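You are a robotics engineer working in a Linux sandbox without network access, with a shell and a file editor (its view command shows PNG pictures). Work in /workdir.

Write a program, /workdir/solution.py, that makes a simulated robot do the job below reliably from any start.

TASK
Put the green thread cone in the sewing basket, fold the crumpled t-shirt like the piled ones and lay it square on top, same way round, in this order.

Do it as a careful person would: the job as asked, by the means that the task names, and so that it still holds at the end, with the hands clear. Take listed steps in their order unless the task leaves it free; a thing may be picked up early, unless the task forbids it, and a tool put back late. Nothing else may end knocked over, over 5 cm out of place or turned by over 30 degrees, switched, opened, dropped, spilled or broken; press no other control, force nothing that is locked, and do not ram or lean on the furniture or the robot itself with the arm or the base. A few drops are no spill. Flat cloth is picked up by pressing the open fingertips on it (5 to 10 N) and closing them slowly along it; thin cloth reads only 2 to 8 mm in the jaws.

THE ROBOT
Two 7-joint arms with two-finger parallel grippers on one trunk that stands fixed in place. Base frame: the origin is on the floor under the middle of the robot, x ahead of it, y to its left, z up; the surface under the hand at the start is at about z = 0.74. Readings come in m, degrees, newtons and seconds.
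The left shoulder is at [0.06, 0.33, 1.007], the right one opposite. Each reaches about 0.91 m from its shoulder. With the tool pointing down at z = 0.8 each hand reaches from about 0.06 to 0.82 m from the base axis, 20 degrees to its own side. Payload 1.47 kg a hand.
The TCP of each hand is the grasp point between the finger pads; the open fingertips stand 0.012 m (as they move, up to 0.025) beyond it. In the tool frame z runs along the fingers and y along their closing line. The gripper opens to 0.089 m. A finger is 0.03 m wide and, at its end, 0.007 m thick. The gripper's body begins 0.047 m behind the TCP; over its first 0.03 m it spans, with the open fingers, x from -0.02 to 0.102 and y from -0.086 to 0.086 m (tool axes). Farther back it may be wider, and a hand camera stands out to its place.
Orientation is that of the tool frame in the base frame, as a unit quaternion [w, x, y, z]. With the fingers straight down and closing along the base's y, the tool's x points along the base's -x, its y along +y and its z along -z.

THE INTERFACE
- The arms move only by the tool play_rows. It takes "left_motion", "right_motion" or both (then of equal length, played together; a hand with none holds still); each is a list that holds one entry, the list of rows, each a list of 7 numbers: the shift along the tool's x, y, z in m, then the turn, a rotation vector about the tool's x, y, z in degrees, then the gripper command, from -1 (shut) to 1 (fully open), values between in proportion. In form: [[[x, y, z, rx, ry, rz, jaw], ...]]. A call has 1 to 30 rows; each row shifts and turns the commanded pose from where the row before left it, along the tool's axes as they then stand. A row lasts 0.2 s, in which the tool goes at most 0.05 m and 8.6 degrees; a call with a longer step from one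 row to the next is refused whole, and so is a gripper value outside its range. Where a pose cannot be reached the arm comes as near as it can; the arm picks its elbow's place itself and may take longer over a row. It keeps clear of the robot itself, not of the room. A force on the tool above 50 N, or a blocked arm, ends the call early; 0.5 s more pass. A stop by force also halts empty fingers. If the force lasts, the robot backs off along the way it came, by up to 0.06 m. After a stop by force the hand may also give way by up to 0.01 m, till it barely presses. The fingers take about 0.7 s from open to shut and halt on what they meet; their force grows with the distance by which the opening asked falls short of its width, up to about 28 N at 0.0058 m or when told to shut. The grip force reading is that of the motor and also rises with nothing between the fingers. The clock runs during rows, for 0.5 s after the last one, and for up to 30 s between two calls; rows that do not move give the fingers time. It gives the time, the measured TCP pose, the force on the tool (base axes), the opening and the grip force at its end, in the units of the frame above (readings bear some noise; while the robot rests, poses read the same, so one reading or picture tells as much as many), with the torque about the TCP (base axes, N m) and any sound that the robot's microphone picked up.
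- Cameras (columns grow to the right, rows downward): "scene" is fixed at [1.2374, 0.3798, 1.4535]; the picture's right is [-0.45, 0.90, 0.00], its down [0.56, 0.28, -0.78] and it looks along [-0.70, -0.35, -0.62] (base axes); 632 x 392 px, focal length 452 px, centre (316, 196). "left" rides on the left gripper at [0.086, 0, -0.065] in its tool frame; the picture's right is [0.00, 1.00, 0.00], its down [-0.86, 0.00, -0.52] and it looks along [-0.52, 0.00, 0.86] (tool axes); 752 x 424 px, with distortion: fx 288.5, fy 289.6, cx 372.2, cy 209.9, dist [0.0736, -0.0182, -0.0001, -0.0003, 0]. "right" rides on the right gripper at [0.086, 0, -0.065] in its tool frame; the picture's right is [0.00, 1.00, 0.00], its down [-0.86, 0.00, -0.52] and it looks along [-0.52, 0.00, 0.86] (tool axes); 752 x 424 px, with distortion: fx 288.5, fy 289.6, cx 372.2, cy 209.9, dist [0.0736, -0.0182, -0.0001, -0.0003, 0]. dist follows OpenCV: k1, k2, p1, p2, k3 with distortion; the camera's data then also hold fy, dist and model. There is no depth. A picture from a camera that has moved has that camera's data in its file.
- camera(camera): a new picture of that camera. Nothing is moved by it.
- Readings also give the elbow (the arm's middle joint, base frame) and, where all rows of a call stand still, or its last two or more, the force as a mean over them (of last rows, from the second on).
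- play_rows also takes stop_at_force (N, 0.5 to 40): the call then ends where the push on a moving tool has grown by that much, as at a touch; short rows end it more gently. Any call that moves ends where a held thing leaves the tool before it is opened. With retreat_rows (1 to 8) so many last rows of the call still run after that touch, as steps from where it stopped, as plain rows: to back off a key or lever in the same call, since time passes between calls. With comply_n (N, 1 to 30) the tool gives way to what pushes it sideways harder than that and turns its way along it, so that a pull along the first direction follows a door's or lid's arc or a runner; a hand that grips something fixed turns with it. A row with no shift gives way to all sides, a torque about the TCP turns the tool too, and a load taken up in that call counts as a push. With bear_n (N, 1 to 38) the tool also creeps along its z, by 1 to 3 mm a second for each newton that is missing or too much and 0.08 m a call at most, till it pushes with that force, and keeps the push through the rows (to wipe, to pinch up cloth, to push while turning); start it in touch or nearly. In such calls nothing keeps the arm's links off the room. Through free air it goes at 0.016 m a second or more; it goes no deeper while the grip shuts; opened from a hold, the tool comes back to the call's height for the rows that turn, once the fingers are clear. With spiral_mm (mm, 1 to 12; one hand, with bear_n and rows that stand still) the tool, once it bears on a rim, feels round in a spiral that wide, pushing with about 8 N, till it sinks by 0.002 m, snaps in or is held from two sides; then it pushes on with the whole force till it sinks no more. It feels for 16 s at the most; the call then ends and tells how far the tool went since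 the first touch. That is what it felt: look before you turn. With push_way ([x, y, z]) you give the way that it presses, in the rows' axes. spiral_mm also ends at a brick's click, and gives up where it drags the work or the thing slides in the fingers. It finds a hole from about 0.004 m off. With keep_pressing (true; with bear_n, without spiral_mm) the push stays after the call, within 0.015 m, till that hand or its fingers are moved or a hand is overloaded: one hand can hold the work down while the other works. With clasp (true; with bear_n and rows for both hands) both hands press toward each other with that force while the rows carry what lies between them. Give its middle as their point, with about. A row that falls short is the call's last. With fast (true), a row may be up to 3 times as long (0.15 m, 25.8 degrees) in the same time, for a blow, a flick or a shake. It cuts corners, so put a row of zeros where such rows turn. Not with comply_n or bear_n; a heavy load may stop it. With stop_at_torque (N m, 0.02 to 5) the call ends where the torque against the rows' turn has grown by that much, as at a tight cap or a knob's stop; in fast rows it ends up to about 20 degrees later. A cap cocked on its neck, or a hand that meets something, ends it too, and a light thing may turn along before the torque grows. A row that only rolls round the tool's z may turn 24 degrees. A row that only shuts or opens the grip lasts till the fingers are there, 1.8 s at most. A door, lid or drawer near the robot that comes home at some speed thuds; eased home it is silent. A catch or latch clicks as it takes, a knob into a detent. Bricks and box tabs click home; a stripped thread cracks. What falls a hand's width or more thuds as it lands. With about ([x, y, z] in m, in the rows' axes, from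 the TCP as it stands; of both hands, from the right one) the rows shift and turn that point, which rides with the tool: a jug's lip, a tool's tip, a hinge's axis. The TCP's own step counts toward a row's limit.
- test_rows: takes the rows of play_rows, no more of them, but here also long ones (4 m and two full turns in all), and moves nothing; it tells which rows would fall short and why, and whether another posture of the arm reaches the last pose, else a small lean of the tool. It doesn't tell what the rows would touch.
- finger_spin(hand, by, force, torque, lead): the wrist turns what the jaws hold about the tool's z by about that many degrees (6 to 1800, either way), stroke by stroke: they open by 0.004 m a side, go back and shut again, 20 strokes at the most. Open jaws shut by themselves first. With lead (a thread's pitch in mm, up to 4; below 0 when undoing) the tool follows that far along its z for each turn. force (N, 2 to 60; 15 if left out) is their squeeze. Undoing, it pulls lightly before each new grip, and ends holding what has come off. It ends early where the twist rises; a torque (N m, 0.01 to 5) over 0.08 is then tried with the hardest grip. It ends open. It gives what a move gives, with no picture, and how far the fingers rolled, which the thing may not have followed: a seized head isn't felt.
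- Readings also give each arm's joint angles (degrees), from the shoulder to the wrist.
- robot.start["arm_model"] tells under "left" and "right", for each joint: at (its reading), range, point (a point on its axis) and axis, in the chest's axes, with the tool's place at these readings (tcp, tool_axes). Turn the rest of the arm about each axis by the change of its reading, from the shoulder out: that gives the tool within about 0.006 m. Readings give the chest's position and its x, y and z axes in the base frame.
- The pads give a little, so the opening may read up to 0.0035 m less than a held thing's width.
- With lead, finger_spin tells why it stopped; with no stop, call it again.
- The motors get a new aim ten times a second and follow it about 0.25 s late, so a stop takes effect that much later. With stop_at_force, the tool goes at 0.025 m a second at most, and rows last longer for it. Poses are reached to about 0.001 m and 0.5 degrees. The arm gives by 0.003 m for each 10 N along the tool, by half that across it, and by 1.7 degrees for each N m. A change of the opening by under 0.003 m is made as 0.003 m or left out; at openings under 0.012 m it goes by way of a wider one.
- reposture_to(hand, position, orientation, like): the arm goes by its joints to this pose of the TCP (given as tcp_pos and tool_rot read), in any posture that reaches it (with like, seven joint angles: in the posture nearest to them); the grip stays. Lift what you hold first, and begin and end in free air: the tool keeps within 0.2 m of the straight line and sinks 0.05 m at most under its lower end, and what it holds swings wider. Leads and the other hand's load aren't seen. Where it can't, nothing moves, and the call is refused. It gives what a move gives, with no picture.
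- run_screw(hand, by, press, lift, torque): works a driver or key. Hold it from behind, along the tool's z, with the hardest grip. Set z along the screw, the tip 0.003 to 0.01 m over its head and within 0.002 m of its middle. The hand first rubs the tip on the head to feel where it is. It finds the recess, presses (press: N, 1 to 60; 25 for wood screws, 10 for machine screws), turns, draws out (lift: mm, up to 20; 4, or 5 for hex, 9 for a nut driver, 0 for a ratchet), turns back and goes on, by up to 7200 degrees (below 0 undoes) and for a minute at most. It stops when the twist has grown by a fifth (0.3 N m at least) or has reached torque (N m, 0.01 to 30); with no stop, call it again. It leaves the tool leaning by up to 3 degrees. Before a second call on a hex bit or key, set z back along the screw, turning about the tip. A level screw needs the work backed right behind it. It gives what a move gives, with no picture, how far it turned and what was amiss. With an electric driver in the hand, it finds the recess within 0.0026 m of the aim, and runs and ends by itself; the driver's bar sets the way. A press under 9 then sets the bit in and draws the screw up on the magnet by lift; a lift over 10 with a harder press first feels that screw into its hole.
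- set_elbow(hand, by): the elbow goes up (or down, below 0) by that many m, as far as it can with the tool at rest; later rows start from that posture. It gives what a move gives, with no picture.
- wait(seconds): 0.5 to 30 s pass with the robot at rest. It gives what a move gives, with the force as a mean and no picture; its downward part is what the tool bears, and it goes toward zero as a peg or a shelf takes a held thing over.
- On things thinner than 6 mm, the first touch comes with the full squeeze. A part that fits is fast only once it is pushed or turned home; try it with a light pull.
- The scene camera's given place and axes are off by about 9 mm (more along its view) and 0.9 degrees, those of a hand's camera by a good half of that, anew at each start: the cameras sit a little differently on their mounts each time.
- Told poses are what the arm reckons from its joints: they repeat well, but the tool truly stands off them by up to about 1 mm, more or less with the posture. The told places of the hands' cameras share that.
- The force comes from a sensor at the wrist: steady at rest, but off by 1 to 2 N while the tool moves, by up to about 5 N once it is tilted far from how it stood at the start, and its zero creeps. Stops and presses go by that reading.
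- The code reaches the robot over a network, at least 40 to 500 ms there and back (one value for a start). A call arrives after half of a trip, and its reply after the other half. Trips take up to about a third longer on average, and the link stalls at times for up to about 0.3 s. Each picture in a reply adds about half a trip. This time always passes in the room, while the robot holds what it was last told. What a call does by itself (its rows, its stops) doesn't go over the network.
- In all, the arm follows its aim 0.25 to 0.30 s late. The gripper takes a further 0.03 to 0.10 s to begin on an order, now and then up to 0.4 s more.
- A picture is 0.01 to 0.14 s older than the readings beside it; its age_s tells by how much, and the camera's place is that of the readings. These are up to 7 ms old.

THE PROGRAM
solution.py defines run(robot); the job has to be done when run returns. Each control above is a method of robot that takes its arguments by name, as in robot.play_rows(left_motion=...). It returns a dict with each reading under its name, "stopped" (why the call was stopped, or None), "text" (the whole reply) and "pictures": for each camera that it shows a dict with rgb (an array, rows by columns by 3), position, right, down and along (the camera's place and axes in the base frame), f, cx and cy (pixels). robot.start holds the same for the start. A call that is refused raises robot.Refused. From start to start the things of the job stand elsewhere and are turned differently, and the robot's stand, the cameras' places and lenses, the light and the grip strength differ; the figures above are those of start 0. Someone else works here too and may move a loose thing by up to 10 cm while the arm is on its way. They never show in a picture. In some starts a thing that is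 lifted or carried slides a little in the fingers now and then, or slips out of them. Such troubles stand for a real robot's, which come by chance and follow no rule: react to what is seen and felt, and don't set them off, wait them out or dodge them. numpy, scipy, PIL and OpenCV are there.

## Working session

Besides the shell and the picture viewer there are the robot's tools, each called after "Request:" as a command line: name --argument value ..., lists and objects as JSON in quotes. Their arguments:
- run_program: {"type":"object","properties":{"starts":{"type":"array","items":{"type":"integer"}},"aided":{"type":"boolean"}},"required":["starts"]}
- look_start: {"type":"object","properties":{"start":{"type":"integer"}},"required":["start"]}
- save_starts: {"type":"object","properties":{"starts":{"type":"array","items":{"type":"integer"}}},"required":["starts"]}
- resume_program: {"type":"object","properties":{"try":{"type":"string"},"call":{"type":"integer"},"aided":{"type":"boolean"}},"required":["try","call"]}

Start 0 reads:
time: 0.0
left_tcp_pos: [0.4229, 0.1881, 1.0064]
left_tool_rot: [-0.001, 0.0, 1.0, 0.0]
left_force: [0.0, 0.0, 0.0]
left_ft_torque: [0.0, 0.0, 0.0]
left_gripper_width: 0.0888
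left_grip_force: 0.0
left_joint angles: [38.5, -17.4, -15.3, 127.5, -4.8, 69.4, -154.4]
left_elbow: [0.0381, 0.3652, 1.3019]
right_tcp_pos: [0.3342, -0.6216, 1.015]
right_tool_rot: [0.0, 0.0, 1.0, 0.0]
right_force: [0.0, 0.0, 0.0]
right_ft_torque: [0.0, 0.0, 0.0]
right_gripper_width: 0.0888
right_grip_force: 0.1
right_joint angles: [-43.3, -14.8, -3.1, 124.4, -0.8, 70.4, 134.0]
right_elbow: [0.0401, -0.3149, 1.3039]
chest position: [0.0001, 0.0001, 1.0072]
chest axes: [[1.0, 0.0, 0.0], [0.0, 1.0, 0.0], [0.0, 0.0, 1.0]]
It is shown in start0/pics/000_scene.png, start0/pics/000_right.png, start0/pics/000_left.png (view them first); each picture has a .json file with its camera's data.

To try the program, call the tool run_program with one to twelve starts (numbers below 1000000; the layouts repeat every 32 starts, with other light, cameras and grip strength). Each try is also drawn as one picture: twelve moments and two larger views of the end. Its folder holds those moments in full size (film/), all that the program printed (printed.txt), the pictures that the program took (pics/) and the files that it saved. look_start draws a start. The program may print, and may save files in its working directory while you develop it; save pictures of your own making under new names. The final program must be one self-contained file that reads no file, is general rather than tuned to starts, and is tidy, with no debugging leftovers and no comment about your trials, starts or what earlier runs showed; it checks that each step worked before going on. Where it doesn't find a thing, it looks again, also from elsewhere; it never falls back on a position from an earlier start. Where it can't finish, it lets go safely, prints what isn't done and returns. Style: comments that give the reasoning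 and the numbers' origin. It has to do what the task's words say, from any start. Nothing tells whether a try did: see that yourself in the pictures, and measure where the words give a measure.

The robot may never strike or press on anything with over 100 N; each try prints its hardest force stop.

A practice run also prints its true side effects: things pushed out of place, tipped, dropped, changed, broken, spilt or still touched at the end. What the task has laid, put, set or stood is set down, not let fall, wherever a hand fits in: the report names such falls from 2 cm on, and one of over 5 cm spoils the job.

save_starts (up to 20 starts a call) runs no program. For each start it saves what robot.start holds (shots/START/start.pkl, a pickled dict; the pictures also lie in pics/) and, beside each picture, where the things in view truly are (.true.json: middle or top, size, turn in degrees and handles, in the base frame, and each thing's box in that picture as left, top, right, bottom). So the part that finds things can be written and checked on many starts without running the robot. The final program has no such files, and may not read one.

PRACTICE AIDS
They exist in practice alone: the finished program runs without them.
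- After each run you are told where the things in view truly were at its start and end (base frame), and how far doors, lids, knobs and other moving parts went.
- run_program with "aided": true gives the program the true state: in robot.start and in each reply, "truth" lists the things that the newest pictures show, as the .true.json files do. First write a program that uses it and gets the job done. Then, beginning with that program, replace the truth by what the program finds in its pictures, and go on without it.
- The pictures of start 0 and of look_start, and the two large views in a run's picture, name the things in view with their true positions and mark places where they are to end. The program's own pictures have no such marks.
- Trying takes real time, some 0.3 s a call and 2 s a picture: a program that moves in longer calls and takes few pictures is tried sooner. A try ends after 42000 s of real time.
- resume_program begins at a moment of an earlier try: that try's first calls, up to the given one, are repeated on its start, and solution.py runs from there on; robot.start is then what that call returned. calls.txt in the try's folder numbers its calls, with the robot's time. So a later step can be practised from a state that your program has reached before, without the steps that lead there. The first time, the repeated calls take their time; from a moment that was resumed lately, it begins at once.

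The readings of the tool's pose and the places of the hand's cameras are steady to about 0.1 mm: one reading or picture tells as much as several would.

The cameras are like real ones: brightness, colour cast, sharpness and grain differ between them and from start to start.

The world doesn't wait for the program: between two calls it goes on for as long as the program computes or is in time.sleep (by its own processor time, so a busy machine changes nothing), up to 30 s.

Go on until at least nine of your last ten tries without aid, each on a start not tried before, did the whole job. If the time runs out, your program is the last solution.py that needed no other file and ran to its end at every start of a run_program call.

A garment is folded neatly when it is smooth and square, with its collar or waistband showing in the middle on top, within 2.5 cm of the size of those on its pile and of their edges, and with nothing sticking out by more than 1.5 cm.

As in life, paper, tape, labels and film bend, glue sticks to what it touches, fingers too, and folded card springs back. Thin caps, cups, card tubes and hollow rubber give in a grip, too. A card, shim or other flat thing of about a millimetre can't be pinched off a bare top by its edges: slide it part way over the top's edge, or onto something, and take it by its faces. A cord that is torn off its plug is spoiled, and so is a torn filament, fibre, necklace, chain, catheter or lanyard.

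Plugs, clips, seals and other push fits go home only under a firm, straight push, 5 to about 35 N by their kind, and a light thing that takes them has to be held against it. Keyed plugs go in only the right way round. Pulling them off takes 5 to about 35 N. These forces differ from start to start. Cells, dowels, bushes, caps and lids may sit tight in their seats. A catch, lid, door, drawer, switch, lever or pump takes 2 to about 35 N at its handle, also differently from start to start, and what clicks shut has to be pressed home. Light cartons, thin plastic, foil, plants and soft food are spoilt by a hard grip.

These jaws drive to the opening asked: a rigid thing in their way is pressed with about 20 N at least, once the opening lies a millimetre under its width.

```bash
cd /workdir; ls -laR . | head -50; cat start0/pics/*.json; nproc; free -g; python3 -c "import cv2, scipy, numpy; print(cv2.__version__, scipy.__version__, numpy.__version__)"; pip list 2>/dev/null
```

```text
.:
total 16
drwxr-xr-x  4 agent agent 4096 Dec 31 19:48 .
drwxr-xr-x 22 root  root  4096 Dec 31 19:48 ..
drwxr-xr-x  2 agent agent 4096 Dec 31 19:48 pics
drwxr-xr-x  3 agent agent 4096 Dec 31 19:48 start0

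./pics:
total 8
drwxr-xr-x 2 agent agent 4096 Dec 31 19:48 .
drwxr-xr-x 4 agent agent 4096 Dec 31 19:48 ..

./start0:
total 12
drwxr-xr-x 3 agent agent 4096 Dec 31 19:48 .
drwxr-xr-x 4 agent agent 4096 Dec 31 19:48 ..
drwxr-xr-x 2 agent agent 4096 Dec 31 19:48 pics

./start0/pics:
total 1292
drwxr-xr-x 2 agent agent   4096 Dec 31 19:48 .
drwxr-xr-x 3 agent agent   4096 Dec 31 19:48 ..
-rw-r--r-- 1 agent agent    274 Jan  1  1970 000_left.json
-rw-r--r-- 1 agent agent 452987 Jan  1  1970 000_left.png
-rw-r--r-- 1 agent agent    278 Jan  1  1970 000_right.json
-rw-r--r-- 1 agent agent 433036 Jan  1  1970 000_right.png
-rw-r--r-- 1 agent agent    197 Jan  1  1970 000_scene.json
-rw-r--r-- 1 agent agent 412767 Jan  1  1970 000_scene.png
{"position": [0.3369, 0.1877, 1.0703], "right": [-0.0015, 1.0, -0.0009], "down": [0.8573, 0.0017, 0.5148], "along": [0.5148, -0.0, -0.8573], "f": 288.5, "cx": 372.2, "cy": 209.9, "fy": 289.6, "dist": [0.0736, -0.0182, -0.0001, -0.0003, 0], "model": "radial", "age_s": 0.039}{"position": [0.2479, -0.6214, 1.0792], "right": [-0.0005, 1.0, -0.0004], "down": [0.8567, 0.0006, 0.5157], "along": [0.5157, -0.0001, -0.8567], "f": 288.5, "cx": 372.2, "cy": 209.9, "fy": 289.6, "dist": [0.0736, -0.0182, -0.0001, -0.0003, 0], "model": "radial", "age_s": 0.048}{"position": [1.2374, 0.3798, 1.4535], "right": [-0.4462, 0.895, 0.0], "down": [0.5581, 0.2782, -0.7818], "along": [-0.6997, -0.3488, -0.6236], "f": 451.7, "cx": 316.0, "cy": 196.0, "age_s": 0.107}2
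               total        used        free      shared  buff/cache   available
Mem:               3           0           3           0           0           3
Swap:              0           0           0
4.12.0 1.16.1 2.3.5
```

View /workdir/start0/pics/000_scene.png

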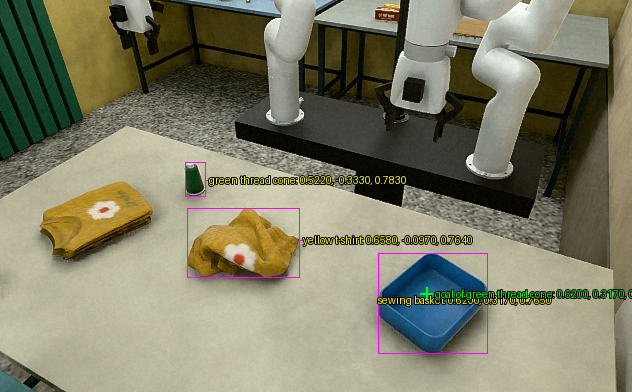

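View /workdir/start0/pics/000_left.png

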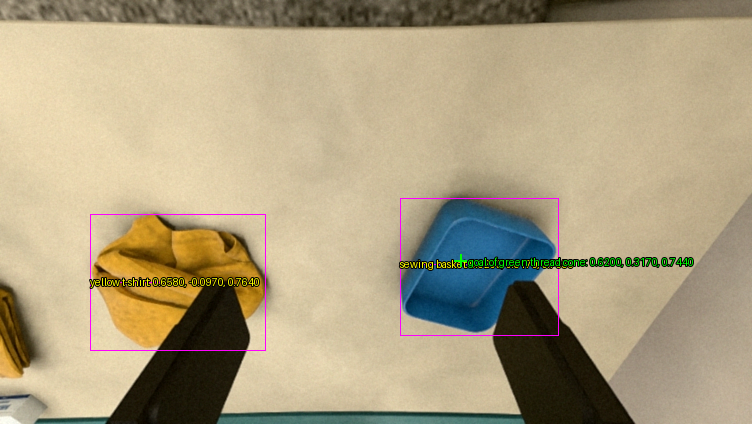

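View /workdir/start0/pics/000_right.png

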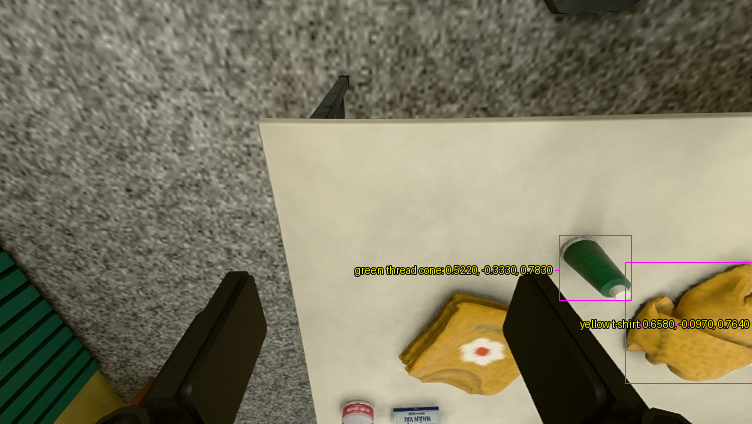

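Request:
save_starts --starts '[0,1,2,3,4,5,6,7,8,9,10,11,12,13,14,15]'

```text
shots/0: start.pkl, pics/000_scene.true.json, pics/000_right.true.json, pics/000_left.true.json
shots/1: start.pkl, pics/000_scene.true.json, pics/000_right.true.json, pics/000_left.true.json
shots/2: start.pkl, pics/000_scene.true.json, pics/000_right.true.json, pics/000_left.true.json
shots/3: start.pkl, pics/000_scene.true.json, pics/000_right.true.json, pics/000_left.true.json
shots/4: start.pkl, pics/000_scene.true.json, pics/000_right.true.json, pics/000_left.true.json
shots/5: start.pkl, pics/000_scene.true.json, pics/000_right.true.json, pics/000_left.true.json
shots/6: start.pkl, pics/000_scene.true.json, pics/000_right.true.json, pics/000_left.true.json
shots/7: start.pkl, pics/000_scene.true.json, pics/000_right.true.json, pics/000_left.true.json
shots/8: start.pkl, pics/000_scene.true.json, pics/000_right.true.json, pics/000_left.true.json
shots/9: start.pkl, pics/000_scene.true.json, pics/000_right.true.json, pics/000_left.true.json
shots/10: start.pkl, pics/000_scene.true.json, pics/000_right.true.json, pics/000_left.true.json
shots/11: start.pkl, pics/000_scene.true.json, pics/000_right.true.json, pics/000_left.true.json
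shots/12: start.pkl, pics/000_scene.true.json, pics/000_right.true.json, pics/000_left.true.json
shots/13: start.pkl, pics/000_scene.true.json, pics/000_right.true.json, pics/000_left.true.json
shots/14: start.pkl, pics/000_scene.true.json, pics/000_right.true.json, pics/000_left.true.json
shots/15: start.pkl, pics/000_scene.true.json, pics/000_right.true.json, pics/000_left.true.json
```

Request:
look_start --start 1

```text
time: 0.0
left_tcp_pos: [0.4008, 0.2316, 1.0875]
left_tool_rot: [0.0, 0.0, 1.0, 0.0]
left_force: [0.0, 0.0, 0.0]
left_ft_torque: [0.0, 0.0, 0.0]
left_gripper_width: 0.0888
left_grip_force: 0.1
left_joint angles: [69.3, -33.2, -38.6, 119.4, -20.0, 87.9, -143.7]
left_elbow: [0.046, 0.4601, 1.275]
right_tcp_pos: [0.45, -0.1087, 1.009]
right_tool_rot: [0.001, -0.001, 1.0, 0.001]
right_force: [0.0, 0.0, 0.0]
right_ft_torque: [0.0, 0.0, 0.0]
right_gripper_width: 0.0888
right_grip_force: 0.0
right_joint angles: [28.5, -5.5, 1.0, 116.1, 0.1, 69.3, -150.6]
right_elbow: [0.081, -0.318, 1.3039]
chest position: [-0.0, -0.0001, 1.0072]
chest axes: [[1.0, 0.0, 0.0], [0.0, 1.0, 0.0], [0.0, 0.0, 1.0]]
pictures: runs/002_start1/pics/000_scene.png, runs/002_start1/pics/000_right.png, runs/002_start1/pics/000_left.png
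```

Request:
save_starts --starts '[16,17,18,19,20,21,22,23,24,25,26,27,28,29,30,31]'

```text
shots/16: start.pkl, pics/000_scene.true.json, pics/000_right.true.json, pics/000_left.true.json
shots/17: start.pkl, pics/000_scene.true.json, pics/000_right.true.json, pics/000_left.true.json
shots/18: start.pkl, pics/000_scene.true.json, pics/000_right.true.json, pics/000_left.true.json
shots/19: start.pkl, pics/000_scene.true.json, pics/000_right.true.json, pics/000_left.true.json
shots/20: start.pkl, pics/000_scene.true.json, pics/000_right.true.json, pics/000_left.true.json
shots/21: start.pkl, pics/000_scene.true.json, pics/000_right.true.json, pics/000_left.true.json
shots/22: start.pkl, pics/000_scene.true.json, pics/000_right.true.json, pics/000_left.true.json
shots/23: start.pkl, pics/000_scene.true.json, pics/000_right.true.json, pics/000_left.true.json
shots/24: start.pkl, pics/000_scene.true.json, pics/000_right.true.json, pics/000_left.true.json
shots/25: start.pkl, pics/000_scene.true.json, pics/000_right.true.json, pics/000_left.true.json
shots/26: start.pkl, pics/000_scene.true.json, pics/000_right.true.json, pics/000_left.true.json
shots/27: start.pkl, pics/000_scene.true.json, pics/000_right.true.json, pics/000_left.true.json
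shots/28: start.pkl, pics/000_scene.true.json, pics/000_right.true.json, pics/000_left.true.json
shots/29: start.pkl, pics/000_scene.true.json, pics/000_right.true.json, pics/000_left.true.json
shots/30: start.pkl, pics/000_scene.true.json, pics/000_right.true.json, pics/000_left.true.json
shots/31: start.pkl, pics/000_scene.true.json, pics/000_right.true.json, pics/000_left.true.json
```

```bash
cd /workdir; cat shots/0/pics/*.true.json; python3 -c "
import pickle
d=pickle.load(open('shots/0/start.pkl','rb'))
for k,v in d.items():
    if k=='pictures':
        for c,p in v.items(): print(c,{kk:(vv if kk!='rgb' else vv.shape) for kk,vv in p.items()})
    else: print(k,':',v)
"
```

```text
{"time_s": 0.0, "things": [{"name": "green thread cone", "centre": [0.522, -0.333, 0.783], "size": [0.048, 0.048, 0.086], "yaw": -23.0, "tilt": 0, "foot_top_z": [0.74, 0.826]}, {"name": "tee basket", "top": [0.62, 0.317, 0.744], "size": [0.132, 0.172], "yaw": -110.0}, {"name": "yellow t-shirt", "centre": [0.658, -0.097, 0.764], "corners": [[0.678, 0.023, 0.767], [0.577, 0.003, 0.752], [0.626, -0.199, 0.751], [0.746, -0.175, 0.741]], "top_z": 0.808, "own_corners": [[0.654, -0.067, 0.741], [0.64, -0.088, 0.741], [0.677, -0.148, 0.741], [0.579, -0.073, 0.747]], "lies_open": 0.24, "neck": [0.719, -0.103, 0.75], "box": [90, 214, 265, 350]}, {"name": "sewing basket", "centre": [0.62, 0.317, 0.765], "size": [0.14, 0.18, 0.05], "yaw": -110.0, "tilt": 0, "foot_top_z": [0.74, 0.79], "box": [400, 198, 558, 335]}]}{"time_s": 0.0, "things": [{"name": "green thread cone", "centre": [0.522, -0.333, 0.783], "size": [0.048, 0.048, 0.086], "yaw": -23.0, "tilt": 0, "foot_top_z": [0.74, 0.826], "box": [559, 235, 631, 300]}, {"name": "tee basket", "top": [0.62, 0.317, 0.744], "size": [0.132, 0.172], "yaw":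 -110.0}, {"name": "yellow t-shirt", "centre": [0.658, -0.097, 0.764], "corners": [[0.678, 0.023, 0.767], [0.577, 0.003, 0.752], [0.626, -0.199, 0.751], [0.746, -0.175, 0.741]], "top_z": 0.808, "own_corners": [[0.654, -0.067, 0.741], [0.64, -0.088, 0.741], [0.677, -0.148, 0.741], [0.579, -0.073, 0.747]], "lies_open": 0.24, "neck": [0.719, -0.103, 0.75], "box": [625, 262, 772, 383]}, {"name": "sewing basket", "centre": [0.62, 0.317, 0.765], "size": [0.14, 0.18, 0.05], "yaw": -110.0, "tilt": 0, "foot_top_z": [0.74, 0.79]}]}{"time_s": 0.0, "things": [{"name": "green thread cone", "centre": [0.522, -0.333, 0.783], "size": [0.048, 0.048, 0.086], "yaw": -23.0, "tilt": 0, "foot_top_z": [0.74, 0.826], "box": [185, 162, 205, 196]}, {"name": "tee basket", "top": [0.62, 0.317, 0.744], "size": [0.132, 0.172], "yaw": -110.0}, {"name": "yellow t-shirt", "centre": [0.658, -0.097, 0.764], "corners": [[0.678, 0.023, 0.767], [0.577, 0.003, 0.752], [0.626, -0.199, 0.751], [0.746, -0.175, 0.741]], "top_z": 0.808, "own_corners": [[0.654, -0.067, 0.741], [0.64, -0.088, 0.741], [0.677, -0.148, 0.741], [0.579, -0.073, 0.747]], "lies_open": 0.24, "neck": [0.719, -0.103, 0.75], "box": [187, 208, 299, 277]}, {"name": "sewing basket", "centre": [0.62, 0.317, 0.765], "size": [0.14, 0.18, 0.05], "yaw": -110.0, "tilt": 0, "foot_top_z": [0.74, 0.79], "box": [378, 253, 487, 353]}]}stopped : None
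text : time: 0.0
left_tcp_pos: [0.4229, 0.1881, 1.0064]
left_tool_rot: [-0.001, 0.0, 1.0, 0.0]
left_force: [0.0, 0.0, 0.0]
left_ft_torque: [0.0, 0.0, 0.0]
left_gripper_width: 0.0888
left_grip_force: 0.0
left_joint angles: [38.5, -17.4, -15.3, 127.5, -4.8, 69.4, -154.4]
left_elbow: [0.0381, 0.3652, 1.3019]
right_tcp_pos: [0.3342, -0.6216, 1.015]
right_tool_rot: [0.0, 0.0, 1.0, 0.0]
right_force: [0.0, 0.0, 0.0]
right_ft_torque: [0.0, 0.0, 0.0]
right_gripper_width: 0.0888
right_grip_force: 0.1
right_joint angles: [-43.3, -14.8, -3.1, 124.4, -0.8, 70.4, 134.0]
right_elbow: [0.0401, -0.3149, 1.3039]
chest position: [0.0001, 0.0001, 1.0072]
chest axes: [[1.0, 0.0, 0.0], [0.0, 1.0, 0.0], [0.0, 0.0, 1.0]]
time : 0.0
left_tcp_pos : [0.4229, 0.1881, 1.0064]
left_tool_rot : [-0.001, 0.0, 1.0, 0.0]
left_force : [0.0, 0.0, 0.0]
left_ft_torque : [0.0, 0.0, 0.0]
left_gripper_width : 0.0888
left_grip_force : 0.0
left_joint angles : [38.5, -17.4, -15.3, 127.5, -4.8, 69.4, -154.4]
left_elbow : [0.0381, 0.3652, 1.3019]
right_tcp_pos : [0.3342, -0.6216, 1.015]
right_tool_rot : [0.0, 0.0, 1.0, 0.0]
right_force : [0.0, 0.0, 0.0]
right_ft_torque : [0.0, 0.0, 0.0]
right_gripper_width : 0.0888
right_grip_force : 0.1
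right_joint angles : [-43.3, -14.8, -3.1, 124.4, -0.8, 70.4, 134.0]
right_elbow : [0.0401, -0.3149, 1.3039]
chest position : [0.0001, 0.0001, 1.0072]
chest axes : [[1.0, 0.0, 0.0], [0.0, 1.0, 0.0], [0.0, 0.0, 1.0]]
scene {'position': array([1.2374, 0.3798, 1.4535]), 'right': array([-0.4462,  0.895 ,  0.    ]), 'down': array([ 0.5581,  0.2782, -0.7818]), 'along': array([-0.6997, -0.3488, -0.6236]), 'f': 451.7, 'cx': 316.0, 'cy': 196.0, 'age_s': 0.107, 'rgb': (392, 632, 3)}
right {'position': array([ 0.2479, -0.6214,  1.0792]), 'right': array([-5.e-04,  1.e+00, -4.e-04]), 'down': array([8.567e-01, 6.000e-04, 5.157e-01]), 'along': array([ 5.157e-01, -1.000e-04, -8.567e-01]), 'f': 288.5, 'cx': 372.2, 'cy': 209.9, 'fy': 289.6, 'dist': array([ 0.0736, -0.0182, -0.0001, -0.0003,  0.    ]), 'model': 'radial', 'age_s': 0.048, 'rgb': (424, 752, 3)}
left {'position': array([0.3369, 0.1877, 1.0703]), 'right': array([-1.5e-03,  1.0e+00, -9.0e-04]), 'down': array([0.8573, 0.0017, 0.5148]), 'along': array([ 0.5148, -0.    , -0.8573]), 'f': 288.5, 'cx': 372.2, 'cy': 209.9, 'fy': 289.6, 'dist': array([ 0.0736, -0.0182, -0.0001, -0.0003,  0.    ]), 'model': 'radial', 'age_s': 0.039, 'rgb': (424, 752, 3)}
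arm_model : {'left': {'at': [38.45, -17.36, -15.25, 127.5, -4.77, 69.4, -154.43], 'range': [[-175.0, 175.0], [-116.0, 118.0], [-175.0, 175.0], [-3.0, 181.0], [-175.0, 175.0], [-95.0, 178.0], [-175.0, 175.0]], 'point': [[0.06, 0.33, 0.0], [0.06, 0.33, 0.0], [-0.0084, 0.3844, 0.2797], [0.038, 0.3651, 0.2948], [0.3545, 0.2209, 0.2462], [0.3545, 0.2209, 0.2462], [0.423, 0.1881, 0.1492]], 'axis': [[0.0, 0.0, -1.0], [0.6219, 0.7831, 0.0], [0.2336, -0.1855, -0.9545], [0.4033, 0.9117, -0.0785], [-0.8441, 0.4038, 0.3527], [0.4313, 0.9022, -0.0006], [0.001, 0.0002, 1.0]], 'slides': [False, False, False, False, False, False, False], 'tcp': [0.4228, 0.1881, -0.0006], 'tool_axes': [[-1.0, -0.0004, 0.001], [-0.0004, 1.0, -0.0002], [-0.001, -0.0002, -1.0]]}, 'right': {'at': [-43.26, -14.83, -3.13, 124.41, -0.83, 70.41, 134.03], 'range': [[-175.0, 175.0], [-116.0, 118.0], [-175.0, 175.0], [-3.0, 181.0], [-175.0, 175.0], [-95.0, 178.0], [-175.0, 175.0]], 'point': [[0.06, -0.33, 0.0], [0.06, -0.33, 0.0], [0.0054, -0.2786, 0.2832], [0.0403, -0.3154, 0.2967], [0.2817, -0.567, 0.2548], [0.2817, -0.567, 0.2548], [0.3345, -0.6216, 0.1578]], 'axis': [[0.0, 0.0, 1.0], [0.6853, 0.7283, 0.0], [-0.1864, 0.1754, 0.9667], [0.7227, 0.691, 0.014], [0.6545, -0.6776, -0.3354], [0.7194, 0.6946, 0.0004], [0.0001, 0.0004, -1.0]], 'slides': [False, False, False, False, False, False, False], 'tcp': [0.3345, -0.6216, 0.008], 'tool_axes': [[-1.0, 0.0007, -0.0001], [0.0007, 1.0, 0.0004], [0.0001, 0.0004, -1.0]]}}
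```

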